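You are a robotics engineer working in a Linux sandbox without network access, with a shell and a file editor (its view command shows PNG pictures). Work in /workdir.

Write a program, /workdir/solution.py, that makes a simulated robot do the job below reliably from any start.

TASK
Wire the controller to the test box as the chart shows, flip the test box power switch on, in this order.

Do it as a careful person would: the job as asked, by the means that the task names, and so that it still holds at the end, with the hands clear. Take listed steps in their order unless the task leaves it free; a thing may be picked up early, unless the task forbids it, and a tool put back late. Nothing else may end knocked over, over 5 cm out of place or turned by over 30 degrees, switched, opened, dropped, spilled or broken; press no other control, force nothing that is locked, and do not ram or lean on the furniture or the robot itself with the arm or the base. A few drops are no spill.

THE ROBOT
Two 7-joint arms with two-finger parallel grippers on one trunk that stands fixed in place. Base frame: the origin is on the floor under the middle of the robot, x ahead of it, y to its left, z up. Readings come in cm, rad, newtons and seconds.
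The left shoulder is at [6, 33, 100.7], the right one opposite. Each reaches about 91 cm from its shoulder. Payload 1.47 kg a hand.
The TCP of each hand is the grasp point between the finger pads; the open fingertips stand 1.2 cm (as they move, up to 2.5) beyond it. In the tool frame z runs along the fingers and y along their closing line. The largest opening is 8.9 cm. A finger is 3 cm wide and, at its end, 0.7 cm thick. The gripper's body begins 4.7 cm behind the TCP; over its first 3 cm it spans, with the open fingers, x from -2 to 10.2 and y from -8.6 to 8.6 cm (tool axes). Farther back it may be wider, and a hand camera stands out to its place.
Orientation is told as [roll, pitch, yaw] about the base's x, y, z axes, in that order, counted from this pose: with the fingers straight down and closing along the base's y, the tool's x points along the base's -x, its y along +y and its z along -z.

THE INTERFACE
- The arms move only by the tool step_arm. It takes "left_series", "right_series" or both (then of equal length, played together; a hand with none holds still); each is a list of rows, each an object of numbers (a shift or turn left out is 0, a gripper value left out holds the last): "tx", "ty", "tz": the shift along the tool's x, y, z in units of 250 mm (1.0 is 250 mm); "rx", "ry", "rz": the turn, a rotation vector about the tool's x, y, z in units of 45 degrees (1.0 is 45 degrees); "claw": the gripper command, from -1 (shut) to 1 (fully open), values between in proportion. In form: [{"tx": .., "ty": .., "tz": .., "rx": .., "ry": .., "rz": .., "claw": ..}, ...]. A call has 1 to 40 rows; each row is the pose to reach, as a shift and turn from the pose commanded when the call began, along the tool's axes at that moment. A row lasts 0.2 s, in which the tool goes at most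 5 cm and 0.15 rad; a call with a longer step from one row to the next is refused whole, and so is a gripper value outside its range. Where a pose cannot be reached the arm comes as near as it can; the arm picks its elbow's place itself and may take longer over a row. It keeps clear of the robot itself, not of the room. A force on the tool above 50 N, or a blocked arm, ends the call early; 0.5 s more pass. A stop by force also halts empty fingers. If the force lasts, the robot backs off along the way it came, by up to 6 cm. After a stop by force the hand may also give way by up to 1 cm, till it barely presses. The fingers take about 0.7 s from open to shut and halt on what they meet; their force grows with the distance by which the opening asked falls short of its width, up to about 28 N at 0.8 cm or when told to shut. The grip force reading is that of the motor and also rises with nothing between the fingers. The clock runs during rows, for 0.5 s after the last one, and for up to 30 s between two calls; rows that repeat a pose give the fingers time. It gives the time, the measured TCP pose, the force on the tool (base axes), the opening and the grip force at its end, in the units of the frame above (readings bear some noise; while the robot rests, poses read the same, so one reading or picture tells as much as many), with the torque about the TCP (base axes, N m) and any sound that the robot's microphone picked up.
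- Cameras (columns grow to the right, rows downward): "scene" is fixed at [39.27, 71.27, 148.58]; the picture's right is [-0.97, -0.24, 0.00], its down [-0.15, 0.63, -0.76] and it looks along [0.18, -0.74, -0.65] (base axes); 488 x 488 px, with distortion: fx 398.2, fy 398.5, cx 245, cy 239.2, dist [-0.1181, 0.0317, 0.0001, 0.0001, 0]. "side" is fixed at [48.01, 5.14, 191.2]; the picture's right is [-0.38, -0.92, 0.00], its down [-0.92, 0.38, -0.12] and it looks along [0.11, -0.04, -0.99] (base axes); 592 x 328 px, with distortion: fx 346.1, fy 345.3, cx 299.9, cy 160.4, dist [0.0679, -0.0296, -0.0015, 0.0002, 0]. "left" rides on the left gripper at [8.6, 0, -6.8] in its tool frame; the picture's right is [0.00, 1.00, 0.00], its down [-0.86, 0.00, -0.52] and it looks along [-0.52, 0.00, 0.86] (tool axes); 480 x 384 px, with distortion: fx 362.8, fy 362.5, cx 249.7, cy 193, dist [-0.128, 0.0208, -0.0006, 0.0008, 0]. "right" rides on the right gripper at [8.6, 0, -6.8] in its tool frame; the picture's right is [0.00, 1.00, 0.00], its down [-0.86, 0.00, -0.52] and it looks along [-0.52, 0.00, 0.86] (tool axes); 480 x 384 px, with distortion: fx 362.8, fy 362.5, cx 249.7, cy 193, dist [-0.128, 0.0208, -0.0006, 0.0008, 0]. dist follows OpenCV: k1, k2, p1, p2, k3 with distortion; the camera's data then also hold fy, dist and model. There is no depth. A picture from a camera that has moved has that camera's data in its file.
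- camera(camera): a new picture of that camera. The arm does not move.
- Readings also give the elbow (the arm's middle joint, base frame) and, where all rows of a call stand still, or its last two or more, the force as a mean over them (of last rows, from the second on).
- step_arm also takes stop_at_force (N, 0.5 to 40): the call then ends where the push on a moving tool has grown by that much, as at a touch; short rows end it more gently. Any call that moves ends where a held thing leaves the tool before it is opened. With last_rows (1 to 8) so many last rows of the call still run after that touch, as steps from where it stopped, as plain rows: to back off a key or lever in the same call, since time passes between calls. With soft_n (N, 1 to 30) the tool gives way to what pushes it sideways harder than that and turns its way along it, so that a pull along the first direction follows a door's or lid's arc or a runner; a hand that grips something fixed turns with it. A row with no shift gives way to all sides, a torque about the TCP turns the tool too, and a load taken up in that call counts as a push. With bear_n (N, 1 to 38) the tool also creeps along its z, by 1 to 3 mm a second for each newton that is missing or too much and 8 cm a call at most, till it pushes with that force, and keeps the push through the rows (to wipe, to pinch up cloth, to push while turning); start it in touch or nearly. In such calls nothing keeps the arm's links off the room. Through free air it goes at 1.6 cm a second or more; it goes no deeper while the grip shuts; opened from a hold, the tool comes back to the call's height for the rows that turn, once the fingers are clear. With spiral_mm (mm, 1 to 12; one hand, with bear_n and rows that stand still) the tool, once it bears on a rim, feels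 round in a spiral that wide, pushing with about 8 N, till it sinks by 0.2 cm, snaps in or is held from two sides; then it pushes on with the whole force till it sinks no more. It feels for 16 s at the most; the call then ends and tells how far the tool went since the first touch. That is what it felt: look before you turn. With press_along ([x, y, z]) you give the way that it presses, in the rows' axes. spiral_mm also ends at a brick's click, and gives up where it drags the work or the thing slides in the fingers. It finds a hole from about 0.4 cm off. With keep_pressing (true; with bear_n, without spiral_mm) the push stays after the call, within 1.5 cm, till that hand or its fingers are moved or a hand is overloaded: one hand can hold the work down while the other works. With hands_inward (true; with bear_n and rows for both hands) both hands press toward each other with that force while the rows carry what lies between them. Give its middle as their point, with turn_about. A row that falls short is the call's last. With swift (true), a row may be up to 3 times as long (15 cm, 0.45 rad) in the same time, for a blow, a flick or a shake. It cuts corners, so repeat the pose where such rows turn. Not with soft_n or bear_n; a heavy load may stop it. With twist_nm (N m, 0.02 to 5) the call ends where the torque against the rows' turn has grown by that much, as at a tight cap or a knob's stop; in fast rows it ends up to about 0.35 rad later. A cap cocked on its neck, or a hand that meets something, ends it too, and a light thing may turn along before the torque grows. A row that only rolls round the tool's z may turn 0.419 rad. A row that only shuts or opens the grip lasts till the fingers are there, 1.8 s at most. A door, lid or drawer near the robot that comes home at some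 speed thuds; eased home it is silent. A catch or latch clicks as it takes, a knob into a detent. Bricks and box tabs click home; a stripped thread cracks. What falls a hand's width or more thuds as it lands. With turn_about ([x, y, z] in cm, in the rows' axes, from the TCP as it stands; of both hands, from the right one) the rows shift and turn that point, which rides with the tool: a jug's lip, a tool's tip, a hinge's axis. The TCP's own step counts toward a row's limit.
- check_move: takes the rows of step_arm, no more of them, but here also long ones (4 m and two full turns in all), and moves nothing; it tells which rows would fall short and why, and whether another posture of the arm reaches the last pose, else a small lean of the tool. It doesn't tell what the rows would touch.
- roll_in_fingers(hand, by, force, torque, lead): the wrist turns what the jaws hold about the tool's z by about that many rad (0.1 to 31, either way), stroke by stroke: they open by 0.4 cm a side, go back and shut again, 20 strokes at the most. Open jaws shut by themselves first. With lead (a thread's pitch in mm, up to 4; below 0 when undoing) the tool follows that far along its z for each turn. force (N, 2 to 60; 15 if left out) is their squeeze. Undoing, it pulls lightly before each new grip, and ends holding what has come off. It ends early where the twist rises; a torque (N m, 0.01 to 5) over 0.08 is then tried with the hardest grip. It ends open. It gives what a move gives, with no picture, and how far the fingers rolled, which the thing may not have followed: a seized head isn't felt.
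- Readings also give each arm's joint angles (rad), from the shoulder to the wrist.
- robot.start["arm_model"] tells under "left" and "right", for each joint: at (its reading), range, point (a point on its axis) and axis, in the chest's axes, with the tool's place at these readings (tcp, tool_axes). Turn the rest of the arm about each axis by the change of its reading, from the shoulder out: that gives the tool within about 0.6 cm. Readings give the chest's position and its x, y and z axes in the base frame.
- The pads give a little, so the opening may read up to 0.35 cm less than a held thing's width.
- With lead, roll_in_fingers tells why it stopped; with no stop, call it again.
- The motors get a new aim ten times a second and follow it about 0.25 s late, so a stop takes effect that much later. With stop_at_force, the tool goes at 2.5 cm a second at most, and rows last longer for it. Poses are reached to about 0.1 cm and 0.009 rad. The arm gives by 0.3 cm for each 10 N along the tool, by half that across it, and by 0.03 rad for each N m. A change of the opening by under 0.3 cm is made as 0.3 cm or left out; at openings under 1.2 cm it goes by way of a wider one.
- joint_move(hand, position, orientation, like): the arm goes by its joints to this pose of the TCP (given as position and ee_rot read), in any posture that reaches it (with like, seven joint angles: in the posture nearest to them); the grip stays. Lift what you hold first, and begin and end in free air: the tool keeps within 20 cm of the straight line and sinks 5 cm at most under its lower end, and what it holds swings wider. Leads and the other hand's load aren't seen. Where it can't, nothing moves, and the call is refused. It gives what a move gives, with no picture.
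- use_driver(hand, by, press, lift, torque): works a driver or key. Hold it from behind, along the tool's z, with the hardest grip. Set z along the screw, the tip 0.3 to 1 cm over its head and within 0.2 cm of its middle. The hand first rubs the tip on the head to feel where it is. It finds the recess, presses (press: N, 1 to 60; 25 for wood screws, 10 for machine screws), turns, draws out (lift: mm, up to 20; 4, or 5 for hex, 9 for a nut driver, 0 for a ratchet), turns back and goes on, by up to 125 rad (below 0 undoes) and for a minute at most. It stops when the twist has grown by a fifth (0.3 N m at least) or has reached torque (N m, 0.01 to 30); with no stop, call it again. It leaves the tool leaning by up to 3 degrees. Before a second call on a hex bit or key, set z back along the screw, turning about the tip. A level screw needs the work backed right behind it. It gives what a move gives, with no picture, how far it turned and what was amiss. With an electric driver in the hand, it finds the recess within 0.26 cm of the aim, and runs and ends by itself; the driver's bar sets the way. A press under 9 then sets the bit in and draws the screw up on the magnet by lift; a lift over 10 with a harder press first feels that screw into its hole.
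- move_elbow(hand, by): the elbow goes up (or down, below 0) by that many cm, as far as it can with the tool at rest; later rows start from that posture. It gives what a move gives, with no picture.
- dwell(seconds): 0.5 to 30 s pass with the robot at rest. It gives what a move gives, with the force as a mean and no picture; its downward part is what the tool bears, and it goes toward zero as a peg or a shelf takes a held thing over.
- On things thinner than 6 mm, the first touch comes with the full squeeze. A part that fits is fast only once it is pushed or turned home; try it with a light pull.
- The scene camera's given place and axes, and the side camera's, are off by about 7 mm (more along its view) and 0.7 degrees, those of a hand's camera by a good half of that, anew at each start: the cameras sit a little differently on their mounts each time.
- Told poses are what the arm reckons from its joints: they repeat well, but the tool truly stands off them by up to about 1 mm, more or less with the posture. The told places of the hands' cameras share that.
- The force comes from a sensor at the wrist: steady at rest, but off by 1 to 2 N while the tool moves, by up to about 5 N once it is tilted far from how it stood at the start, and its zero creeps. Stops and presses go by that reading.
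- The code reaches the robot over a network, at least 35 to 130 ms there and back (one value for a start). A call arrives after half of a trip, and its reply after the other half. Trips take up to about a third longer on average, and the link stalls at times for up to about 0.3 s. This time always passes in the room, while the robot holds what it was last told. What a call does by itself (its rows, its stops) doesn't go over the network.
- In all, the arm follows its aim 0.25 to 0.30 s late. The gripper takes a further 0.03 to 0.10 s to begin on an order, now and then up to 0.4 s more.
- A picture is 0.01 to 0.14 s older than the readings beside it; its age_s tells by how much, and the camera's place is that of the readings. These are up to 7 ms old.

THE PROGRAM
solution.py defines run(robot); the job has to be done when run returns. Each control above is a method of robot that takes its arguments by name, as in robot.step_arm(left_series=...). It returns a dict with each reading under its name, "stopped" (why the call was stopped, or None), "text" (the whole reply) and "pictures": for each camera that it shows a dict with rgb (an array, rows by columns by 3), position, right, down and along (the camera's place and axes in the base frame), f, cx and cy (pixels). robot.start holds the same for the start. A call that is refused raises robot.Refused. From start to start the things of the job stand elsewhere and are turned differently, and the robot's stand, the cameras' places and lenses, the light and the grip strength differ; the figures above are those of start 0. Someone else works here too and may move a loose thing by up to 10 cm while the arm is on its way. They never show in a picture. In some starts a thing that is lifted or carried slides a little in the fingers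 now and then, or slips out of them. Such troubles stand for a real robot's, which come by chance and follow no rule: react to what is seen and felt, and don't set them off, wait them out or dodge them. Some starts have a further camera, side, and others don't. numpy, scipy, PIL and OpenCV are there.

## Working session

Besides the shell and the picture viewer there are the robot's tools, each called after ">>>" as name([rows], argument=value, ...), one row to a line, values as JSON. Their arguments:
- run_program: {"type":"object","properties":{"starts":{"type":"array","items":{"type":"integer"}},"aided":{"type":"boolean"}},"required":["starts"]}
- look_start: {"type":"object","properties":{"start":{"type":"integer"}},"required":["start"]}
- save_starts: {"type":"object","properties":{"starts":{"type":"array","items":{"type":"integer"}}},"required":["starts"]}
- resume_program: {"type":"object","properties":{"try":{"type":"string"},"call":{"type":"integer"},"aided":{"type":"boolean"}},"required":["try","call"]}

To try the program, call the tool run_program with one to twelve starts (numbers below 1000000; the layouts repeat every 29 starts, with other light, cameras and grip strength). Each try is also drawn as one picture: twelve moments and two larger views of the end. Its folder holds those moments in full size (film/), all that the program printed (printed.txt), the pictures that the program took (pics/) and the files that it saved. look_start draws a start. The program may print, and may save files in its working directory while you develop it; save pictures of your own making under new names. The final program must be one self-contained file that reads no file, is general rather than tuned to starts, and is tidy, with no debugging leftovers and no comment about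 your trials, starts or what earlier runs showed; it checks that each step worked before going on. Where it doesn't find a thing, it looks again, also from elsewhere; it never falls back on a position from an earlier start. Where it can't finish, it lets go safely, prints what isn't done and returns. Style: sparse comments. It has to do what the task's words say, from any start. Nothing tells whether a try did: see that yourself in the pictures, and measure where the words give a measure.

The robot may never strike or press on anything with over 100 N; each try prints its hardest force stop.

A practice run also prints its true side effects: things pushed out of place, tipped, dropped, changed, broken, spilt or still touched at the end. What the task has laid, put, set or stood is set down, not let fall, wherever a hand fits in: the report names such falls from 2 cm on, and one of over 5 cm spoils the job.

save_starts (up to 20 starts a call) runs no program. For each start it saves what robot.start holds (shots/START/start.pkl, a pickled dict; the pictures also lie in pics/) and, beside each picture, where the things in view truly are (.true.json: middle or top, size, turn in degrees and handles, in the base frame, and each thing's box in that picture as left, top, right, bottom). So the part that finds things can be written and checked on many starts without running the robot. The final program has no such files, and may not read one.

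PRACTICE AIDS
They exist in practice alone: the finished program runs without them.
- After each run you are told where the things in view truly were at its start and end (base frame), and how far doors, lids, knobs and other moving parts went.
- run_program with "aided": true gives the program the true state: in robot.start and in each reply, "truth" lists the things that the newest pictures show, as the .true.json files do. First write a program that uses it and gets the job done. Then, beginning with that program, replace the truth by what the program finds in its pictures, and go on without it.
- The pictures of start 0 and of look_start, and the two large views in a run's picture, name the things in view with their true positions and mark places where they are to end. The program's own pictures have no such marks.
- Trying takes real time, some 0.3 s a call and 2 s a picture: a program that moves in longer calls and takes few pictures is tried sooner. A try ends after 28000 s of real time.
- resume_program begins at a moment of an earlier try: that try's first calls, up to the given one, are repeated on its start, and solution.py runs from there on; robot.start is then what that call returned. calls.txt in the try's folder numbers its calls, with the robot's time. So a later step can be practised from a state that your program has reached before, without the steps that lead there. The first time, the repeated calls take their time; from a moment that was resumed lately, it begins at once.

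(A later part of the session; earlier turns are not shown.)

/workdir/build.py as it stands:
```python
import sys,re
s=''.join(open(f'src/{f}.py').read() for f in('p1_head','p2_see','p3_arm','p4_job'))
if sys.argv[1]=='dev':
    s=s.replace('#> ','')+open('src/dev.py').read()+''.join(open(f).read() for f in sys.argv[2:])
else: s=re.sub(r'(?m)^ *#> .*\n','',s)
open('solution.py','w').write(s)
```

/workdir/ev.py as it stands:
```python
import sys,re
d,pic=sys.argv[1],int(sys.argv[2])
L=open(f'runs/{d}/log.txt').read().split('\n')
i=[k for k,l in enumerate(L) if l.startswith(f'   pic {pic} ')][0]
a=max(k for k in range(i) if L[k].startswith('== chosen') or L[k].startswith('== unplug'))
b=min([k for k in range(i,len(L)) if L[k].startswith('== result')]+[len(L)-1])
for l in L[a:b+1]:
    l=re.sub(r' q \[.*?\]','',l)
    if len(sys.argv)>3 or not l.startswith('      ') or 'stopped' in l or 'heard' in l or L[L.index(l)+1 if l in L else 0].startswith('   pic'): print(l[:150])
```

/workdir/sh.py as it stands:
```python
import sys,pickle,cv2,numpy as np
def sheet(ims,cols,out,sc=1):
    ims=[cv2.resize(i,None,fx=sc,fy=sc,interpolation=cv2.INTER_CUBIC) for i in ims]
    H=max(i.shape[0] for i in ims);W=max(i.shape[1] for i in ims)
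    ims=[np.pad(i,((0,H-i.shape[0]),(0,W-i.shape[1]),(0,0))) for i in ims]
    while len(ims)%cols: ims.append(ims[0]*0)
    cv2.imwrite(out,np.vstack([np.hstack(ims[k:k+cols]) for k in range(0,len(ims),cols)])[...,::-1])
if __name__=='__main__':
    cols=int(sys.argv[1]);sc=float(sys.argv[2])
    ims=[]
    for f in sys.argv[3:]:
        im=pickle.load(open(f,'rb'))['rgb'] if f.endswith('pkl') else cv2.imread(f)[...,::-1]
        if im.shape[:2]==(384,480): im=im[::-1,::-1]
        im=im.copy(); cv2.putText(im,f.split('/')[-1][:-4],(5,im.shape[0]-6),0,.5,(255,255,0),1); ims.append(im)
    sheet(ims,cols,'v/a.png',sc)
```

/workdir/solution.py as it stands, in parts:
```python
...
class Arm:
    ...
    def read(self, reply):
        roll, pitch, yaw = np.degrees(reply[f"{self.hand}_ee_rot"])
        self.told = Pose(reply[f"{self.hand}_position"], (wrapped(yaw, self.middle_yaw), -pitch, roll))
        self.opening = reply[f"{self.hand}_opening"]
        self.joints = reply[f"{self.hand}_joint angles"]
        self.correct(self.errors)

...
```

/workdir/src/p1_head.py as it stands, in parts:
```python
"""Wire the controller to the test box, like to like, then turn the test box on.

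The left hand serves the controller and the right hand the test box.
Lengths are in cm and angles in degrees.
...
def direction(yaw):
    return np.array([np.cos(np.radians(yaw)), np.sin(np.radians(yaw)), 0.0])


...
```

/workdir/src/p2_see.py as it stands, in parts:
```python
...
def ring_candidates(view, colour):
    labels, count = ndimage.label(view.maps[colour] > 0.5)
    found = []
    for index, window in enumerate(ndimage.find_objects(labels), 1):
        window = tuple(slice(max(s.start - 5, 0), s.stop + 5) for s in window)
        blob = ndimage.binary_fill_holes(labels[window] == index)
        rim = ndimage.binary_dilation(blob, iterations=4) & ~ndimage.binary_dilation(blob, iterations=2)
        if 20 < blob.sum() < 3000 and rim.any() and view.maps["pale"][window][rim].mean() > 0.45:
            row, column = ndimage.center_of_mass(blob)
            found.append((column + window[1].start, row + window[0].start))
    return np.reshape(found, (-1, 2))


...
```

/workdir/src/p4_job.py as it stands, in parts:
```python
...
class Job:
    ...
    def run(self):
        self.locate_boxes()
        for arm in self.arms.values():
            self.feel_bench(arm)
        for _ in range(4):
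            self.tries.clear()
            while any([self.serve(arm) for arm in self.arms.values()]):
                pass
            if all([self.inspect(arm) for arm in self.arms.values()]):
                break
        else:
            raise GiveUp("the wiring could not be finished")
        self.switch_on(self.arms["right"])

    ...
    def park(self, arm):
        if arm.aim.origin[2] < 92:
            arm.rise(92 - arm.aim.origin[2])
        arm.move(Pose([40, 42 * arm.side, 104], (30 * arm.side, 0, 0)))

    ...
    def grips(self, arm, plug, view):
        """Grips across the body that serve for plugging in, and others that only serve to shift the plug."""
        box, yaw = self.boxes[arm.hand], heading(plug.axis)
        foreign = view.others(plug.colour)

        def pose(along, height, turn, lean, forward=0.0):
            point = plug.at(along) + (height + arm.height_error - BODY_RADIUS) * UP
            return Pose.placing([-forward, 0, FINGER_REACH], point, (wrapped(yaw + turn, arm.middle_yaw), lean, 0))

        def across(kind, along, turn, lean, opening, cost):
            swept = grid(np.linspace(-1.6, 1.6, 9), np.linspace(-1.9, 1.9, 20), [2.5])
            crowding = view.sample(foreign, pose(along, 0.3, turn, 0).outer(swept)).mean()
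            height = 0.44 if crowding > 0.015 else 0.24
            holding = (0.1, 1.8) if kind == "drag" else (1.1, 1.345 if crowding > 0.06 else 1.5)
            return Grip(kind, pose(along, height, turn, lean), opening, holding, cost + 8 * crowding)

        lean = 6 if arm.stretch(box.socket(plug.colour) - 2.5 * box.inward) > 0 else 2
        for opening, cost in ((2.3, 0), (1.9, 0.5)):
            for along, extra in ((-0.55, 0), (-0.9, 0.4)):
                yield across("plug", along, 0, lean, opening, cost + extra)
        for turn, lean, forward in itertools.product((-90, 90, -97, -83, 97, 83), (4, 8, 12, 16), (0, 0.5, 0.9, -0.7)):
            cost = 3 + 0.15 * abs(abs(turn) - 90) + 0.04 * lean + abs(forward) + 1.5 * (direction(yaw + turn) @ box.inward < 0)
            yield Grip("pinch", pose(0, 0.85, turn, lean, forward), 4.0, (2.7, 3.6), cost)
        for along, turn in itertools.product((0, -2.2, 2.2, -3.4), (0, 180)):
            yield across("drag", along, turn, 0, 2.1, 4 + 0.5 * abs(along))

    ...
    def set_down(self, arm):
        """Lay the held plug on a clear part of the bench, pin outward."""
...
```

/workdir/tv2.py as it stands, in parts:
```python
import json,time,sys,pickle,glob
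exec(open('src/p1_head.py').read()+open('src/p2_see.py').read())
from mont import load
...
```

View /workdir/v/a.png

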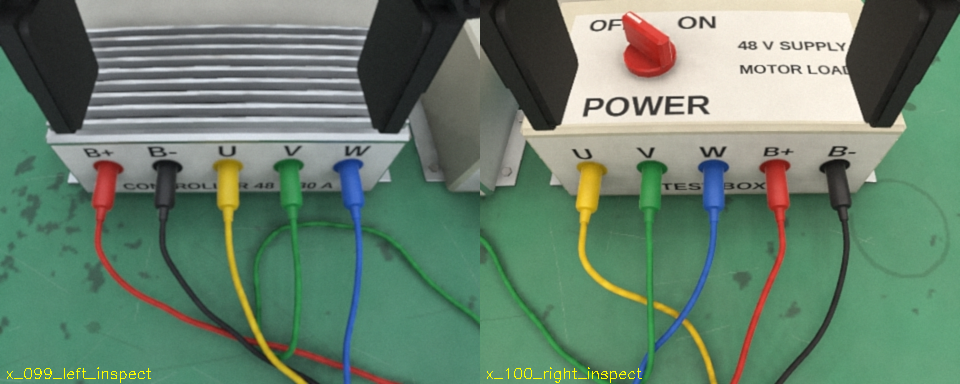

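```bash
cd /workdir && python3 ev.py 025_start103 64 v | cut -c1-230 | tail -22; python3 sh.py 3 0.8 runs/025_start103/x_06[234]*
```

```text
== chosen left red []
      l 466.6 [58.95 32.79 99.52] [88.3  1.9  0.1] [-0.3, -0.3, 0.1] 8.89
      l 468.7 [53.06 27.75 84.42] [88.4  2.  -0.1] [0.2, -0.4, 0.0] 2.27
   pic 63 pick
  PLUG hover plug left red [53.04 28.42] 88 1.06 err [-0.05  0.27 -0.11] (178.0, 90)
grip plug [53.02 27.79 76.96] [88.02  2.    0.  ] 2.3 0.19
      l 470.0 [53.03 27.81 81.88] [87.9  1.9  0.3] [-0.2, -0.3, -0.2] 2.27
      l 472.4 [53.   27.79 77.96] [88.   2.1 -0.2] [0.1, -0.2, -0.4] 2.27
      l 474.4 [53.04 27.75 76.97] [88.   2.1 -0.2] [-0.2, -0.2, 0.1] 2.27
      l 475.5 [53.04 27.76 76.97] [88.   2.1 -0.2] [-0.1, -0.3, 0.1] 1.29
   pic 64 pick
      l 478.3 [52.74 27.79 82.34] [88.   2.1 -0.2] [-0.3, -0.2, 0.0] 0.0 stopped in row 4 (left hand): the held thing left the tool; the commanded pos
   SHORT [-9.52 -0.74 -0.48] [88.07  0.01 -0.25] stopped in row 4 (left hand): the held thing left the tool; the commanded pose is now the measured o
      l 479.6 [52.74 27.79 82.34] [88.   2.1 -0.2] [-0.1, -0.4, -0.1] 2.2
      l 481.6 [52.43 27.77 89.82] [88.   2.2 -0.2] [-0.2, -0.4, 0.0] 2.2
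== result left red plug False
```

View /workdir/v/a.png

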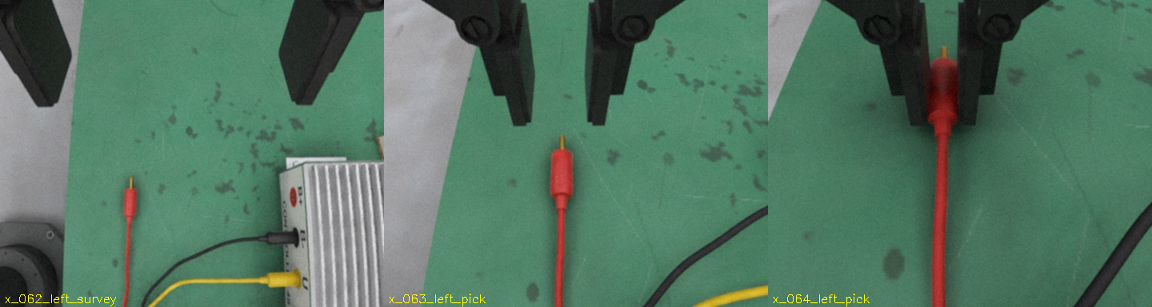

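```bash
cd /workdir && cp -r src src_025 && cp solution.py solution_dev_025.py && python3 build.py final && wc solution.py && grep -n "log(\|log_\|#>\|open(\|pickle\|truth\|print(" solution.py; echo ---comments; grep -n "#" solution.py; echo ---long; awk 'length>120{print FILENAME": "FNR": "length}' solution.py; python3 - <<'E'
import ast,re
src=open('solution.py').read(); t=ast.parse(src)
names=[]
for n in ast.walk(t):
    if isinstance(n,(ast.FunctionDef,ast.ClassDef)): names.append(n.name)
    if isinstance(n,(ast.Import,ast.ImportFrom)): names+= [a.asname or a.name for a in n.names]
for n in t.body:
    if isinstance(n,ast.Assign):
        names+=[x.id for tg in n.targets for x in ast.walk(tg) if isinstance(x,ast.Name)]
print('unused:',[n for n in set(names) if len(re.findall(r'\b'+n+r'\b',src))<2])
for f in ast.walk(t):
    if isinstance(f,ast.FunctionDef):
        st={x.id for x in ast.walk(f) if isinstance(x,ast.Name) and isinstance(x.ctx,ast.Store)}|{a.arg for a in f.args.args}
        ld={x.id for x in ast.walk(f) if isinstance(x,ast.Name) and isinstance(x.ctx,ast.Load)}
        if st-ld-{'_','self'}: print(f.name,st-ld)
E
```

```text
 1148  6125 53572 solution.py
215:    log = np.log(smooth + 8)
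1136:                    print(f"Not done: the {colour} lead is not plugged into the {BOX_NAME[hand]}.")
1138:            print("Not done: the test box is not switched on.")
1146:        print(f"Stopping: {reason}.")
---comments
24:# Boxes, in their own frames: origin at the middle socket, x into the box, z up.
34:# Plugs, along their axis from the middle of the body.
39:# The hand, in tool axes.
47:# Likely size of the errors in the camera's place (cm), its turn (rad) and the joints' zeros (rad).
495:    sheen = 0.2 if colour == "black" else 0  # the lit end of a black plug passes for grey
663:    holding: tuple  # the range of openings in which it holds the plug and nothing else
667:# Distance, then yaw, lean and roll of the left hand; mirrored for the right.
671:# Camera before the boxes, outward of the gap between them and above the bench; yaw.
703:    # Finding the boxes
769:    # Finding and choosing a plug
838:    # Gripping
925:            if arm.opening > high:  # another lead is caught too, so try another kind of grip
969:    # Plugging in
993:        # Coming from well back draws the slack of the lead behind the plug.
1088:    # Switching on
---long
solution.py: 866: 127
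unused: []
ring_candidates {'count'}
```

```bash
cd /workdir && python3 - <<'E'
def sub(f,a,b):
    s=open(f).read(); assert s.count(a)==1,(f,a,s.count(a)); open(f,'w').write(s.replace(a,b))
H,S,A,J='src/p1_head.py','src/p2_see.py','src/p3_arm.py','src/p4_job.py'
sub(S,'labels, count = ndimage.label','labels, _ = ndimage.label')
sub(J,'''            cost = 3 + 0.15 * abs(abs(turn) - 90) + 0.04 * lean + abs(forward) + 1.5 * (direction(yaw + turn) @ box.inward < 0)
''','''            backward = direction(yaw + turn) @ box.inward < 0
            cost = 3 + 0.15 * abs(abs(turn) - 90) + 0.04 * lean + abs(forward) + 1.5 * backward
''')
sub(J,'''        for arm in self.arms.values():
            if arm.held:
                self.set_down(arm)
            self.park(arm)
''','''        for arm in self.arms.values():
            with suppress(self.robot.Refused):
                if arm.held:
                    self.set_down(arm)
                self.park(arm)
''')
sub(H,'"""Wire the controller to the test box, like to like, then turn the test box on.\n\nThe left hand',
      '"""Wire the controller to the test box, then turn the test box on.\n\nThe chart joins like to like: B+ red, B- black, U yellow, V green, W blue.\nThe left hand')
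E
python3 build.py final && python3 -c "import ast;ast.parse(open('solution.py').read())" && head -8 solution.py && tail -32 solution.py && md5sum solution.py
```

```text
"""Wire the controller to the test box, then turn the test box on.

The chart joins like to like: B+ red, B- black, U yellow, V green, W blue.
The left hand serves the controller and the right hand the test box.
Lengths are in cm and angles in degrees.
"""
import itertools
from collections import Counter
                arm.move(*map(astride, np.linspace(pointer, ON - play - 2, 12)[1:]), turn=4, twist_nm=0.4)
                arm.grip(2.6)
                pointer = ON
            arm.rise(6)
        arm.move(astride(pointer).shifted(standoff))
        if not self.switched_on:
            raise GiveUp("the switch did not go over")

    def withdraw(self):
        for arm in self.arms.values():
            with suppress(self.robot.Refused):
                if arm.held:
                    self.set_down(arm)
                self.park(arm)

    def report(self):
        for hand in SIDE:
            for colour in COLOURS:
                if colour not in self.seated[hand]:
                    print(f"Not done: the {colour} lead is not plugged into the {BOX_NAME[hand]}.")
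        if not self.switched_on:
            print("Not done: the test box is not switched on.")


def run(robot):
    job = Job(robot)
    try:
        job.run()
    except (GiveUp, robot.Refused) as reason:
        print(f"Stopping: {reason}.")
    job.withdraw()
    job.report()
16df84e478ba5369e9ccab1475269baa  solution.py
```

>>> run_program(starts=[108,109,110,111,112,113,114,115,116,117,118,119], aided=false)

```text
start 108: the program ran to its end; ended at 651 s after 297 calls; force stops 0; side effects: none; picture: runs/026_start108/film.png
truly, at the start (base frame, cm): blue lead middle [39.2, 4.4, 74.3]; blue plug middle [38.0, 35.5, 74.6], turned -178.0 degrees; blue plug middle [40.3, -26.7, 74.6], turned -178.0 degrees; red lead middle [45.5, 13.6, 74.5]; red plug middle [47.6, 44.4, 74.6], turned 177.0 degrees; red plug middle [42.7, -17.1, 74.7], turned 166.0 degrees; yellow lead middle [44.4, 3.1, 74.3]; yellow plug middle [45.7, 33.9, 74.7], turned 174.0 degrees; yellow plug middle [43.9, -27.8, 74.6], turned 179.0 degrees; black lead middle [54.1, 17.8, 74.3]; black plug middle [58.7, 48.5, 74.6], turned 172.0 degrees; black plug middle [49.5, -13.0, 74.6], turned 172.0 degrees; green lead middle [59.0, 1.7, 74.3]; green plug middle [58.3, 32.8, 74.6], turned -179.0 degrees; green plug middle [59.8, -29.4, 74.6], turned -179.0 degrees; test box power switch middle [66.5, -6.0, 84.2], turned to 0.0 degrees (shut 0.0, open 90.0)
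truly, at the end (base frame, cm): blue lead middle [44.2, 1.8, 75.9]; blue plug middle [59.8, 11.6, 78.5], turned 90.0 degrees; blue plug middle [59.8, -10.0, 78.5], turned -90.0 degrees; red lead middle [47.9, 7.5, 75.7]; red plug middle [59.8, 28.4, 78.5], turned 90.0 degrees; red plug middle [59.8, -14.2, 78.5], turned -90.0 degrees; yellow lead middle [45.1, 6.3, 75.9]; yellow plug middle [59.8, 20.0, 78.5], turned 90.0 degrees; yellow plug middle [59.8, -1.6, 78.5], turned -90.0 degrees; black lead middle [49.5, 4.7, 75.8]; black plug middle [59.8, 24.2, 78.5], turned 90.0 degrees; black plug middle [59.8, -18.4, 78.5], turned -90.0 degrees; green lead middle [49.4, 4.2, 76.2]; green plug middle [59.8, 15.8, 78.5], turned 90.0 degrees; green plug middle [59.8, -5.8, 78.5], turned -90.0 degrees; test box power switch middle [66.5, -6.0, 84.2], turned to 90.0 degrees (shut 0.0, open 90.0)
truly, parts that move: test box power switch turns from 0 (shut) to 90 (open) degrees: 0 at the start, 0 to 90 on the way, 90 at the end

start 109: the program ran to its end; ended at 654 s after 296 calls; force stops 0; side effects: none; picture: runs/026_start109/film.png
truly, at the start (base frame, cm): blue lead middle [50.2, 12.1, 74.3]; blue plug middle [49.6, 43.2, 74.6], turned -179.0 degrees; blue plug middle [50.9, -19.0, 74.6], turned -179.0 degrees; red lead middle [56.4, 11.5, 74.3]; red plug middle [57.1, 41.7, 74.6], turned 178.0 degrees; red plug middle [54.4, -17.7, 74.6], turned -159.0 degrees; yellow lead middle [56.0, -4.2, 74.3]; yellow plug middle [55.8, 26.9, 74.6], turned -180.0 degrees; yellow plug middle [56.3, -35.2, 74.6], turned -180.0 degrees; black lead middle [60.9, 11.3, 74.3]; black plug middle [61.8, 42.4, 74.6], turned 178.0 degrees; black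 plug middle [59.9, -19.8, 74.6], turned 178.0 degrees; green lead middle [67.8, 12.1, 74.3]; green plug middle [68.6, 43.2, 74.6], turned 179.0 degrees; green plug middle [67.0, -18.9, 74.6], turned 179.0 degrees; test box power switch middle [76.5, -6.0, 84.2], turned to 0.0 degrees (shut 0.0, open 90.0)
truly, at the end (base frame, cm): blue lead middle [54.3, 1.9, 75.7]; blue plug middle [69.8, 11.6, 78.5], turned 90.0 degrees; blue plug middle [69.8, -10.0, 78.5], turned -90.0 degrees; red lead middle [58.4, 8.0, 75.6]; red plug middle [69.8, 28.4, 78.5], turned 90.0 degrees; red plug middle [69.8, -14.2, 78.5], turned -90.0 degrees; yellow lead middle [56.8, 3.8, 75.6]; yellow plug middle [69.8, 20.0, 78.5], turned 90.0 degrees; yellow plug middle [69.8, -1.6, 78.5], turned -90.0 degrees; black lead middle [58.5, 4.4, 75.7]; black plug middle [69.8, 24.2, 78.5], turned 90.0 degrees; black plug middle [69.8, -18.4, 78.5], turned -90.0 degrees; green lead middle [57.0, 5.3, 75.7]; green plug middle [69.8, 15.8, 78.5], turned 90.0 degrees; green plug middle [69.8, -5.8, 78.5], turned -90.0 degrees; test box power switch middle [76.5, -6.0, 84.2], turned to 90.0 degrees (shut 0.0, open 90.0)
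truly, parts that move: test box power switch turns from 0 (shut) to 90 (open) degrees: 0 at the start, 0 to 90 on the way, 90 at the end

start 110: the program ran to its end; ended at 640 s after 284 calls; force stops 0; side effects: none; picture: runs/026_start110/film.png
truly, at the start (base frame, cm): blue lead middle [40.8, -2.5, 74.3]; blue plug middle [42.0, 28.6, 74.6], turned 178.0 degrees; blue plug middle [39.5, -33.6, 74.6], turned 178.0 degrees; red lead middle [43.9, 18.9, 74.3]; red plug middle [42.2, 49.9, 74.6], turned -177.0 degrees; red plug middle [45.5, -12.2, 74.6], turned -177.0 degrees; yellow lead middle [53.7, -3.7, 74.3]; yellow plug middle [48.8, 26.7, 74.6], turned -170.0 degrees; yellow plug middle [59.4, -34.2, 74.6], turned -171.0 degrees; black lead middle [52.6, 16.3, 74.3]; black plug middle [47.5, 46.9, 74.6], turned -171.0 degrees; black plug middle [57.9, -14.2, 74.6], turned -172.0 degrees; green lead middle [53.2, 4.6, 74.3]; green plug middle [54.6, 35.6, 74.6], turned -179.0 degrees; green plug middle [52.5, -26.5, 74.6], turned 179.0 degrees; test box power switch middle [66.5, -6.0, 84.2], turned to 0.0 degrees (shut 0.0, open 90.0)
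truly, at the end (base frame, cm): blue lead middle [44.2, 1.6, 75.8]; blue plug middle [59.8, 11.6, 78.5], turned 90.0 degrees; red lead middle [47.8, 7.2, 75.6]; red plug middle [59.8, 28.4, 78.5], turned 90.0 degrees; red plug middle [59.8, -14.2, 78.5], turned -90.0 degrees; yellow lead middle [50.3, 2.9, 76.5]; yellow plug middle [59.8, 20.0, 78.5], turned 90.0 degrees; yellow plug middle [59.8, -1.6, 78.5], turned -89.0 degrees; black lead middle [48.9, 3.8, 75.7]; black plug middle [59.8, 24.2, 78.5], turned 90.0 degrees; black plug middle [59.8, -18.4, 78.5], turned -90.0 degrees; green lead middle [54.2, 6.0, 75.7]; green plug middle [59.8, 15.8, 78.5], turned 90.0 degrees; green plug middle [59.8, -5.8, 78.5], turned 90.0 degrees; test box power switch middle [66.5, -6.0, 84.2], turned to 90.0 degrees (shut 0.0, open 90.0)
truly, parts that move: test box power switch turns from 0 (shut) to 90 (open) degrees: 0 at the start, 0 to 90 on the way, 90 at the end

start 111: the program ran to its end; ended at 628 s after 283 calls; force stops 0; side effects: none; picture: runs/026_start111/film.png
truly, at the start (base frame, cm): blue lead middle [47.5, -17.0, 74.3]; blue plug middle [45.5, 14.0, 74.6], turned -176.0 degrees; blue plug middle [49.7, -48.1, 74.6], turned -176.0 degrees; red lead middle [39.8, -5.7, 74.3]; red plug middle [37.9, 25.3, 74.6], turned -177.0 degrees; red plug middle [41.6, -36.7, 74.6], turned -177.0 degrees; yellow lead middle [57.2, 2.1, 74.3]; yellow plug middle [56.9, 33.2, 74.6], turned -179.0 degrees; yellow plug middle [57.4, -29.0, 74.6], turned -179.0 degrees; black lead middle [48.1, 3.0, 74.3]; black plug middle [46.5, 34.0, 74.6], turned -177.0 degrees; black plug middle [49.0, -28.1, 74.7], turned 178.0 degrees;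 green lead middle [51.9, -5.4, 74.3]; green plug middle [53.9, 25.6, 74.6], turned 176.0 degrees; green plug middle [49.8, -36.4, 74.6], turned 175.0 degrees; test box power switch middle [66.5, -16.0, 84.2], turned to 0.0 degrees (shut 0.0, open 90.0)
truly, at the end (base frame, cm): blue lead middle [47.0, -11.5, 75.8]; blue plug middle [59.8, 1.6, 78.5], turned 90.0 degrees; blue plug middle [59.8, -20.0, 78.5], turned -90.0 degrees; red lead middle [47.6, -2.7, 76.2]; red plug middle [59.8, 18.4, 78.5], turned 90.0 degrees; red plug middle [59.8, -24.2, 78.5], turned -90.0 degrees; yellow lead middle [51.9, -1.2, 76.1]; yellow plug middle [59.8, 10.0, 78.5], turned 90.0 degrees; yellow plug middle [59.8, -11.6, 78.5], turned -90.0 degrees; black lead middle [47.9, -7.1, 75.6]; black plug middle [59.8, 14.2, 78.5], turned 90.0 degrees; black plug middle [59.8, -28.4, 78.5], turned -90.0 degrees; green lead middle [49.2, -10.1, 75.9]; green plug middle [59.8, 5.8, 78.5], turned 90.0 degrees; green plug middle [59.8, -15.8, 78.5], turned -90.0 degrees; test box power switch middle [66.5, -16.0, 84.2], turned to 90.0 degrees (shut 0.0, open 90.0)
truly, parts that move: test box power switch turns from 0 (shut) to 90 (open) degrees: 0 at the start, 0 to 90 on the way, 90 at the end

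start 112: the program ran to its end; ended at 657 s after 299 calls; force stops 0; side effects: none; picture: runs/026_start112/film.png
truly, at the start (base frame, cm): blue lead middle [49.5, 14.3, 74.3]; blue plug middle [49.4, 45.4, 74.6], turned -180.0 degrees; blue plug middle [49.7, -16.8, 74.6], turned -180.0 degrees; red lead middle [65.1, -0.3, 74.3]; red plug middle [61.2, 30.2, 74.7], turned -159.0 degrees; red plug middle [64.2, -31.3, 74.6], turned 177.0 degrees; yellow lead middle [55.2, 19.8, 74.3]; yellow plug middle [52.7, 50.8, 74.6], turned -175.0 degrees; yellow plug middle [57.8, -11.2, 74.6], turned -175.0 degrees; black lead middle [67.9, 19.0, 74.3]; black plug middle [68.2, 50.1, 74.6], turned 179.0 degrees; black plug middle [67.5, -12.1, 74.6], turned 179.0 degrees; green lead middle [63.6, 10.6, 74.3]; green plug middle [64.8, 41.7, 74.6], turned 178.0 degrees; green plug middle [62.4, -20.5, 74.6], turned 178.0 degrees; test box power switch middle [76.5, -1.0, 84.2], turned to 0.0 degrees (shut 0.0, open 90.0)
truly, at the end (base frame, cm): blue lead middle [54.3, 6.8, 75.7]; blue plug middle [69.8, 16.6, 78.5], turned 90.0 degrees; blue plug middle [69.8, -5.0, 78.5], turned -90.0 degrees; red lead middle [58.1, 11.3, 75.7]; red plug middle [69.8, 33.4, 78.5], turned 90.0 degrees; red plug middle [69.8, -9.2, 78.5], turned -90.0 degrees; yellow lead middle [54.2, 14.4, 75.8]; yellow plug middle [69.8, 25.0, 78.5], turned 90.0 degrees; yellow plug middle [69.8, 3.4, 78.5], turned -90.0 degrees; black lead middle [58.1, 8.5, 75.7]; black plug middle [69.8, 29.2, 78.5], turned 90.0 degrees; black plug middle [69.8, -13.4, 78.5], turned -90.0 degrees; green lead middle [58.9, 8.6, 75.9]; green plug middle [69.8, 20.8, 78.5], turned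 90.0 degrees; green plug middle [69.8, -0.8, 78.5], turned -90.0 degrees; test box power switch middle [76.5, -1.0, 84.2], turned to 90.0 degrees (shut 0.0, open 90.0)
truly, parts that move: test box power switch turns from 0 (shut) to 90 (open) degrees: 0 at the start, 0 to 90 on the way, 90 at the end

start 113: the program ran to its end; ended at 810 s after 384 calls; force stops 0; side effects: none; picture: runs/026_start113/film.png
truly, at the start (base frame, cm): blue lead middle [46.4, -11.2, 74.3]; blue plug middle [43.9, 19.8, 74.6], turned -175.0 degrees; blue plug middle [48.9, -42.2, 74.6], turned -175.0 degrees; red lead middle [53.8, 15.2, 74.4]; red plug middle [53.5, 46.3, 74.6], turned -179.0 degrees; red plug middle [57.0, -15.4, 74.7], turned -163.0 degrees; yellow lead middle [53.3, -5.4, 74.3]; yellow plug middle [49.8, 25.4, 74.6], turned -169.0 degrees; yellow plug middle [54.4, -36.5, 74.6], turned -179.0 degrees; black lead middle [58.5, 5.7, 74.3]; black plug middle [54.7, 36.5, 74.6], turned -172.0 degrees; black plug middle [64.2, -24.5, 74.7], turned -160.0 degrees; green lead middle [62.3, -7.2, 74.3]; green plug middle [62.7, 23.7, 74.6], turned 180.0 degrees; green plug middle [62.4, -37.9, 74.6], turned -175.0 degrees; test box power switch middle [71.5, -11.0, 84.2], turned to 0.0 degrees (shut 0.0, open 90.0)
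truly, at the end (base frame, cm): blue lead middle [49.6, -2.3, 75.9]; blue plug middle [64.8, 6.6, 78.5], turned 90.0 degrees; blue plug middle [64.8, -15.0, 78.5], turned -90.0 degrees; red lead middle [53.1, 2.5, 75.6]; red plug middle [64.8, 23.4, 78.5], turned 90.0 degrees; red plug middle [64.8, -19.2, 78.5], turned -90.0 degrees; yellow lead middle [49.5, 2.5, 75.9]; yellow plug middle [64.8, 15.0, 78.5], turned 90.0 degrees; yellow plug middle [64.8, -6.6, 78.5], turned -90.0 degrees; black lead middle [54.0, -3.0, 75.5]; black plug middle [64.8, 19.2, 78.5], turned 90.0 degrees; black plug middle [64.8, -23.4, 78.5], turned -90.0 degrees; green lead middle [53.1, 0.7, 76.2]; green plug middle [64.8, 10.8, 78.5], turned 90.0 degrees; green plug middle [64.8, -10.8, 78.5], turned -90.0 degrees; test box power switch middle [71.5, -11.0, 84.2], turned to 90.0 degrees (shut 0.0, open 90.0)
truly, parts that move: test box power switch turns from 0 (shut) to 90 (open) degrees: 0 at the start, 0 to 90 on the way, 90 at the end

start 114: the program ran to its end; ended at 647 s after 282 calls; force stops 0; side effects: none; picture: runs/026_start114/film.png
truly, at the start (base frame, cm): blue lead middle [42.7, 1.9, 74.3]; blue plug middle [43.1, 33.0, 74.6], turned 179.0 degrees; blue plug middle [42.4, -29.2, 74.6], turned 179.0 degrees; red lead middle [54.5, 15.7, 74.3]; red plug middle [59.8, 46.3, 74.6], turned 170.0 degrees; red plug middle [49.4, -14.8, 74.6], turned 179.0 degrees; yellow lead middle [51.5, -2.0, 74.3]; yellow plug middle [50.8, 28.6, 74.6], turned 179.0 degrees; yellow plug middle [52.7, -32.7, 74.6], turned -179.0 degrees; black lead middle [61.2, -11.3, 74.3]; black plug middle [56.7, 19.5, 74.6], turned -172.0 degrees; black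 plug middle [65.5, -42.1, 74.6], turned -172.0 degrees; green lead middle [61.1, 2.2, 74.6]; green plug middle [60.7, 32.7, 74.6], turned -161.0 degrees; green plug middle [59.4, -27.9, 74.6], turned 59.0 degrees; test box power switch middle [71.5, -11.0, 84.2], turned to 0.0 degrees (shut 0.0, open 90.0)
truly, at the end (base frame, cm): blue lead middle [49.2, -2.8, 75.9]; blue plug middle [64.8, 6.6, 78.5], turned 90.0 degrees; blue plug middle [64.8, -15.0, 78.5], turned -90.0 degrees; red lead middle [53.1, 3.4, 75.6]; red plug middle [64.8, 23.4, 78.5], turned 90.0 degrees; red plug middle [64.8, -19.2, 78.5], turned -90.0 degrees; yellow lead middle [56.7, 2.4, 76.0]; yellow plug middle [64.8, 15.0, 78.5], turned 172.0 degrees; yellow plug middle [64.8, -6.6, 78.5], turned -90.0 degrees; black lead middle [55.0, -2.5, 75.5]; black plug middle [64.8, 19.2, 78.5], turned 90.0 degrees; black plug middle [64.8, -23.4, 78.5], turned -90.0 degrees; green lead middle [51.2, 2.4, 76.2]; green plug middle [64.8, 10.8, 78.5], turned 112.0 degrees; green plug middle [64.8, -10.8, 78.5], turned -89.0 degrees; test box power switch middle [71.5, -11.0, 84.2], turned to 90.0 degrees (shut 0.0, open 90.0)
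truly, parts that move: test box power switch turns from 0 (shut) to 90 (open) degrees: 0 at the start, 0 to 90 on the way, 90 at the end

start 115: the program ran to its end; ended at 663 s after 296 calls; force stops 0; side effects: none; picture: runs/026_start115/film.png
truly, at the start (base frame, cm): blue lead middle [43.8, -3.9, 74.3]; blue plug middle [43.2, 27.2, 74.6], turned -179.0 degrees; blue plug middle [44.3, -35.0, 74.6], turned -179.0 degrees; red lead middle [53.4, 13.0, 74.3]; red plug middle [57.6, 43.5, 74.6], turned 172.0 degrees; red plug middle [50.5, -17.1, 74.6], turned -169.0 degrees; yellow lead middle [64.2, -2.2, 74.3]; yellow plug middle [63.3, 28.9, 74.6], turned -178.0 degrees; yellow plug middle [65.1, -33.3, 74.6], turned -178.0 degrees; black lead middle [52.8, 5.6, 74.3]; black plug middle [50.6, 36.6, 74.6], turned -176.0 degrees; black plug middle [55.0, -25.4, 74.6], turned -176.0 degrees; green lead middle [56.2, -3.0, 74.3]; green plug middle [54.3, 28.0, 74.7], turned -174.0 degrees; green plug middle [57.8, -34.0, 74.6], turned -177.0 degrees; test box power switch middle [71.5, -11.0, 84.2], turned to 0.0 degrees (shut 0.0, open 90.0)
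truly, at the end (base frame, cm): blue lead middle [49.4, -1.6, 76.2]; blue plug middle [64.8, 6.6, 78.5], turned 90.0 degrees; blue plug middle [64.8, -15.0, 78.5], turned -90.0 degrees; red lead middle [55.3, 3.1, 75.7]; red plug middle [64.8, 23.4, 78.5], turned 90.0 degrees; red plug middle [64.8, -19.2, 78.5], turned -90.0 degrees; yellow lead middle [53.2, 2.3, 76.3]; yellow plug middle [64.8, 15.0, 78.5], turned 90.0 degrees; yellow plug middle [64.8, -6.6, 78.5], turned -90.0 degrees; black lead middle [56.0, 0.2, 75.6]; black plug middle [64.8, 19.2, 78.5], turned 90.0 degrees; black plug middle [64.8, -23.4, 78.5], turned -90.0 degrees; green lead middle [59.3, -2.8, 76.2]; green plug middle [64.8, 10.8, 78.5], turned 75.0 degrees; green plug middle [64.8, -10.8, 78.5], turned -90.0 degrees; test box power switch middle [71.5, -11.0, 84.2], turned to 90.0 degrees (shut 0.0, open 90.0)
truly, parts that move: test box power switch turns from 0 (shut) to 90 (open) degrees: 0 at the start, 0 to 90 on the way, 90 at the end

start 116: the program ran to its end; ended at 641 s after 289 calls; force stops 0; side effects: none; picture: runs/026_start116/film.png
truly, at the start (base frame, cm): blue lead middle [51.1, -16.7, 74.3]; blue plug middle [46.4, 14.0, 74.6], turned -172.0 degrees; blue plug middle [56.2, -47.2, 74.6], turned -171.0 degrees; red lead middle [46.6, 2.5, 74.3]; red plug middle [44.6, 33.5, 74.6], turned -176.0 degrees; red plug middle [48.1, -28.6, 74.6], turned -179.0 degrees; yellow lead middle [56.1, 3.4, 74.3]; yellow plug middle [60.0, 34.3, 74.6], turned 172.0 degrees; yellow plug middle [52.0, -27.4, 74.7], turned 169.0 degrees; black lead middle [51.9, -5.5, 74.4]; black plug middle [55.6, 25.1, 74.6], turned 174.0 degrees;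 black plug middle [48.8, -36.0, 74.6], turned 177.0 degrees; green lead middle [59.9, -7.9, 74.3]; green plug middle [61.7, 22.7, 74.6], turned 163.0 degrees; green plug middle [60.8, -38.8, 74.6], turned -178.0 degrees; test box power switch middle [71.5, -16.0, 84.2], turned to 0.0 degrees (shut 0.0, open 90.0)
truly, at the end (base frame, cm): blue lead middle [52.8, -15.0, 75.6]; blue plug middle [64.8, 1.6, 78.5], turned 90.0 degrees; blue plug middle [64.8, -20.0, 78.5], turned -90.0 degrees; red lead middle [53.6, -1.9, 75.8]; red plug middle [64.8, 18.4, 78.5], turned 90.0 degrees; red plug middle [64.8, -24.2, 78.5], turned -90.0 degrees; yellow lead middle [57.1, 1.6, 75.6]; yellow plug middle [64.8, 10.0, 78.5], turned 90.0 degrees; yellow plug middle [64.8, -11.6, 78.5], turned -90.0 degrees; black lead middle [53.6, -7.0, 75.6]; black plug middle [64.8, 14.2, 78.5], turned 90.0 degrees; black plug middle [64.8, -28.4, 78.5], turned -90.0 degrees; green lead middle [56.7, -4.2, 76.4]; green plug middle [64.8, 5.8, 78.5], turned 90.0 degrees; green plug middle [64.8, -15.8, 78.5], turned -90.0 degrees; test box power switch middle [71.5, -16.0, 84.2], turned to 90.0 degrees (shut 0.0, open 90.0)
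truly, parts that move: test box power switch turns from 0 (shut) to 90 (open) degrees: 0 at the start, 0 to 90 on the way, 90 at the end

start 117: the program ran to its end; ended at 671 s after 300 calls; force stops 0; side effects: none; picture: runs/026_start117/film.png
truly, at the start (base frame, cm): blue lead middle [44.5, -2.5, 74.3]; blue plug middle [43.8, 28.6, 74.6], turned -179.0 degrees; blue plug middle [45.3, -33.6, 74.6], turned -179.0 degrees; red lead middle [60.6, 5.6, 74.3]; red plug middle [58.5, 36.6, 74.6], turned -176.0 degrees; red plug middle [63.6, -25.3, 74.6], turned -172.0 degrees; yellow lead middle [58.7, -15.9, 74.3]; yellow plug middle [52.3, 14.5, 74.6], turned -168.0 degrees; yellow plug middle [65.1, -46.3, 74.6], turned -168.0 degrees; black lead middle [57.9, -3.6, 74.3]; black plug middle [57.1, 27.1, 74.6], turned 178.0 degrees; black plug middle [57.0, -34.1, 74.6], turned -177.0 degrees; green lead middle [62.2, -5.1, 74.3]; green plug middle [61.9, 26.0, 74.6], turned -180.0 degrees; green plug middle [62.4, -36.2, 75.0], turned -180.0 degrees; test box power switch middle [71.5, -16.0, 84.2], turned to 0.0 degrees (shut 0.0, open 90.0)
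truly, at the end (base frame, cm): blue lead middle [49.3, -7.9, 75.8]; blue plug middle [64.8, 1.6, 78.5], turned 90.0 degrees; blue plug middle [64.8, -20.0, 78.5], turned -90.0 degrees; red lead middle [54.2, -1.5, 75.7]; red plug middle [64.8, 18.4, 78.5], turned 90.0 degrees; red plug middle [64.8, -24.2, 78.5], turned -90.0 degrees; yellow lead middle [57.3, -8.9, 76.0]; yellow plug middle [64.8, 10.0, 78.5], turned 90.0 degrees; yellow plug middle [64.8, -11.6, 78.5], turned -90.0 degrees; black lead middle [54.5, -5.9, 75.6]; black plug middle [64.8, 14.2, 78.5], turned 90.0 degrees; black plug middle [64.8, -28.4, 78.5], turned -90.0 degrees; green lead middle [56.9, -10.5, 76.4]; green plug middle [64.8, 5.8, 78.5], turned 90.0 degrees; green plug middle [64.8, -15.8, 78.5], turned -90.0 degrees; test box power switch middle [71.5, -16.0, 84.2], turned to 90.0 degrees (shut 0.0, open 90.0)
truly, parts that move: test box power switch turns from 0 (shut) to 90 (open) degrees: 0 at the start, 0 to 90 on the way, 90 at the end

start 118: the program ran to its end; ended at 671 s after 312 calls; force stops 0; side effects: none; picture: runs/026_start118/film.png
truly, at the start (base frame, cm): blue lead middle [39.6, -17.7, 74.3]; blue plug middle [39.4, 13.4, 74.6], turned -180.0 degrees; blue plug middle [39.8, -48.8, 74.6], turned -180.0 degrees; red lead middle [43.0, -8.9, 74.3]; red plug middle [42.6, 22.2, 74.6], turned -179.0 degrees; red plug middle [43.5, -40.0, 74.6], turned -179.0 degrees; yellow lead middle [46.3, -16.1, 74.3]; yellow plug middle [47.6, 15.0, 74.6], turned 178.0 degrees; yellow plug middle [45.0, -47.2, 74.6], turned 178.0 degrees; black lead middle [56.3, 3.8, 74.3]; black plug middle [61.4, 34.5, 74.6], turned 171.0 degrees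; black plug middle [51.2, -26.9, 74.6], turned 171.0 degrees; green lead middle [58.9, -7.2, 74.3]; green plug middle [61.2, 23.8, 74.6], turned 176.0 degrees; green plug middle [56.5, -38.2, 74.6], turned 176.0 degrees; test box power switch middle [66.5, -21.0, 84.2], turned to 0.0 degrees (shut 0.0, open 90.0)
truly, at the end (base frame, cm): blue lead middle [44.2, -12.2, 75.9]; blue plug middle [59.8, -3.4, 78.5], turned 90.0 degrees; blue plug middle [59.8, -25.0, 78.5], turned -90.0 degrees; red lead middle [49.7, -8.8, 76.3]; red plug middle [59.8, 13.4, 78.5], turned 90.0 degrees; red plug middle [59.8, -29.2, 78.5], turned -90.0 degrees; yellow lead middle [45.3, -8.7, 75.6]; yellow plug middle [59.8, 5.0, 78.5], turned 90.0 degrees; yellow plug middle [59.8, -16.6, 78.5], turned -90.0 degrees; black lead middle [51.2, -11.9, 75.8]; black plug middle [59.8, 9.2, 78.5], turned 90.0 degrees; black plug middle [59.8, -33.4, 78.5], turned -90.0 degrees; green lead middle [52.6, -11.1, 75.8]; green plug middle [59.8, 0.8, 78.5], turned 90.0 degrees; green plug middle [59.8, -20.8, 78.5], turned -177.0 degrees; test box power switch middle [66.5, -21.0, 84.2], turned to 90.0 degrees (shut 0.0, open 90.0)
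truly, parts that move: test box power switch turns from 0 (shut) to 90 (open) degrees: 0 at the start, 0 to 90 on the way, 90 at the end

start 119: the program ran to its end; ended at 655 s after 295 calls; force stops 0; side effects: none; picture: runs/026_start119/film.png
truly, at the start (base frame, cm): blue lead middle [34.3, -7.4, 74.3]; blue plug middle [34.8, 23.7, 74.6], turned 179.0 degrees; blue plug middle [33.7, -38.5, 74.6], turned 179.0 degrees; red lead middle [40.2, 0.9, 74.4]; red plug middle [36.0, 31.7, 74.6], turned -173.0 degrees; red plug middle [44.2, -29.8, 74.7], turned 178.0 degrees; yellow lead middle [43.8, -11.8, 74.4]; yellow plug middle [43.1, 18.6, 74.6], turned 176.0 degrees; yellow plug middle [41.1, -42.1, 74.6], turned -180.0 degrees; black lead middle [45.7, -9.3, 74.3]; black plug middle [46.3, 21.8, 74.6], turned 178.0 degrees; black plug middle [44.5, -40.4, 74.6], turned 177.0 degrees; green lead middle [51.2, -11.9, 74.3]; green plug middle [50.3, 19.2, 74.6], turned -178.0 degrees; green plug middle [52.1, -42.9, 74.6], turned -178.0 degrees; test box power switch middle [61.5, -21.0, 84.2], turned to 0.0 degrees (shut 0.0, open 90.0)
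truly, at the end (base frame, cm): blue lead middle [39.2, -12.9, 75.8]; blue plug middle [54.8, -3.4, 78.5], turned 90.0 degrees; blue plug middle [54.8, -25.0, 78.5], turned -90.0 degrees; red lead middle [42.7, -8.7, 76.1]; red plug middle [54.8, 13.4, 78.5], turned 90.0 degrees; red plug middle [54.8, -29.2, 78.5], turned -90.0 degrees; yellow lead middle [43.3, -11.9, 76.0]; yellow plug middle [54.8, 5.0, 78.5], turned -39.0 degrees; yellow plug middle [54.8, -16.6, 78.5], turned -90.0 degrees; black lead middle [43.0, -11.7, 75.7]; black plug middle [54.8, 9.2, 78.5], turned 90.0 degrees; black plug middle [54.8, -33.4, 78.5], turned -90.0 degrees; green lead middle [43.2, -6.8, 75.8]; green plug middle [54.8, 0.8, 78.5], turned 90.0 degrees; green plug middle [54.8, -20.8, 78.5], turned -90.0 degrees; test box power switch middle [61.5, -21.0, 84.2], turned to 90.0 degrees (shut 0.0, open 90.0)
truly, parts that move: test box power switch turns from 0 (shut) to 90 (open) degrees: 0 at the start, 0 to 90 on the way, 90 at the end
```

```bash
cd /workdir; cat runs/026_*/printed.txt | head; sed -n '100,104p' runs/026_start113/calls.txt | cut -c1-220; for d in runs/026_start*; do echo $d left:$(grep -c "left the tool" $d/calls.txt) thud:$(grep -ci "thud" $d/calls.txt) pop:$(grep -ci "pop" $d/calls.txt) snap:$(grep -ci "snap" $d/calls.txt) limit:$(grep -ci "passed its limit\|blocked" $d/calls.txt); done; ls runs/026_start110/pics/*.png | tail -5; python3 sh.py 3 0.9 $(ls runs/026_start110/pics/*.png | tail -3)
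```

```text
100 176.7 s step_arm
101 178.9 s step_arm
102 179.1 s camera
103 180.2 s step_arm
104 182.7 s step_arm
runs/026_start108 left:0 thud:0 pop:0 snap:0 limit:0
runs/026_start109 left:0 thud:0 pop:0 snap:0 limit:0
runs/026_start110 left:0 thud:0 pop:0 snap:0 limit:0
runs/026_start111 left:0 thud:0 pop:0 snap:0 limit:0
runs/026_start112 left:0 thud:0 pop:0 snap:0 limit:0
runs/026_start113 left:0 thud:0 pop:0 snap:0 limit:0
runs/026_start114 left:0 thud:0 pop:0 snap:0 limit:0
runs/026_start115 left:0 thud:0 pop:0 snap:0 limit:0
runs/026_start116 left:0 thud:0 pop:0 snap:0 limit:0
runs/026_start117 left:0 thud:0 pop:0 snap:0 limit:0
runs/026_start118 left:0 thud:0 pop:0 snap:0 limit:0
runs/026_start119 left:0 thud:0 pop:0 snap:0 limit:0
runs/026_start110/pics/299_right.png
runs/026_start110/pics/308_left.png
runs/026_start110/pics/312_right.png
runs/026_start110/pics/316_right.png
runs/026_start110/pics/324_right.png
```

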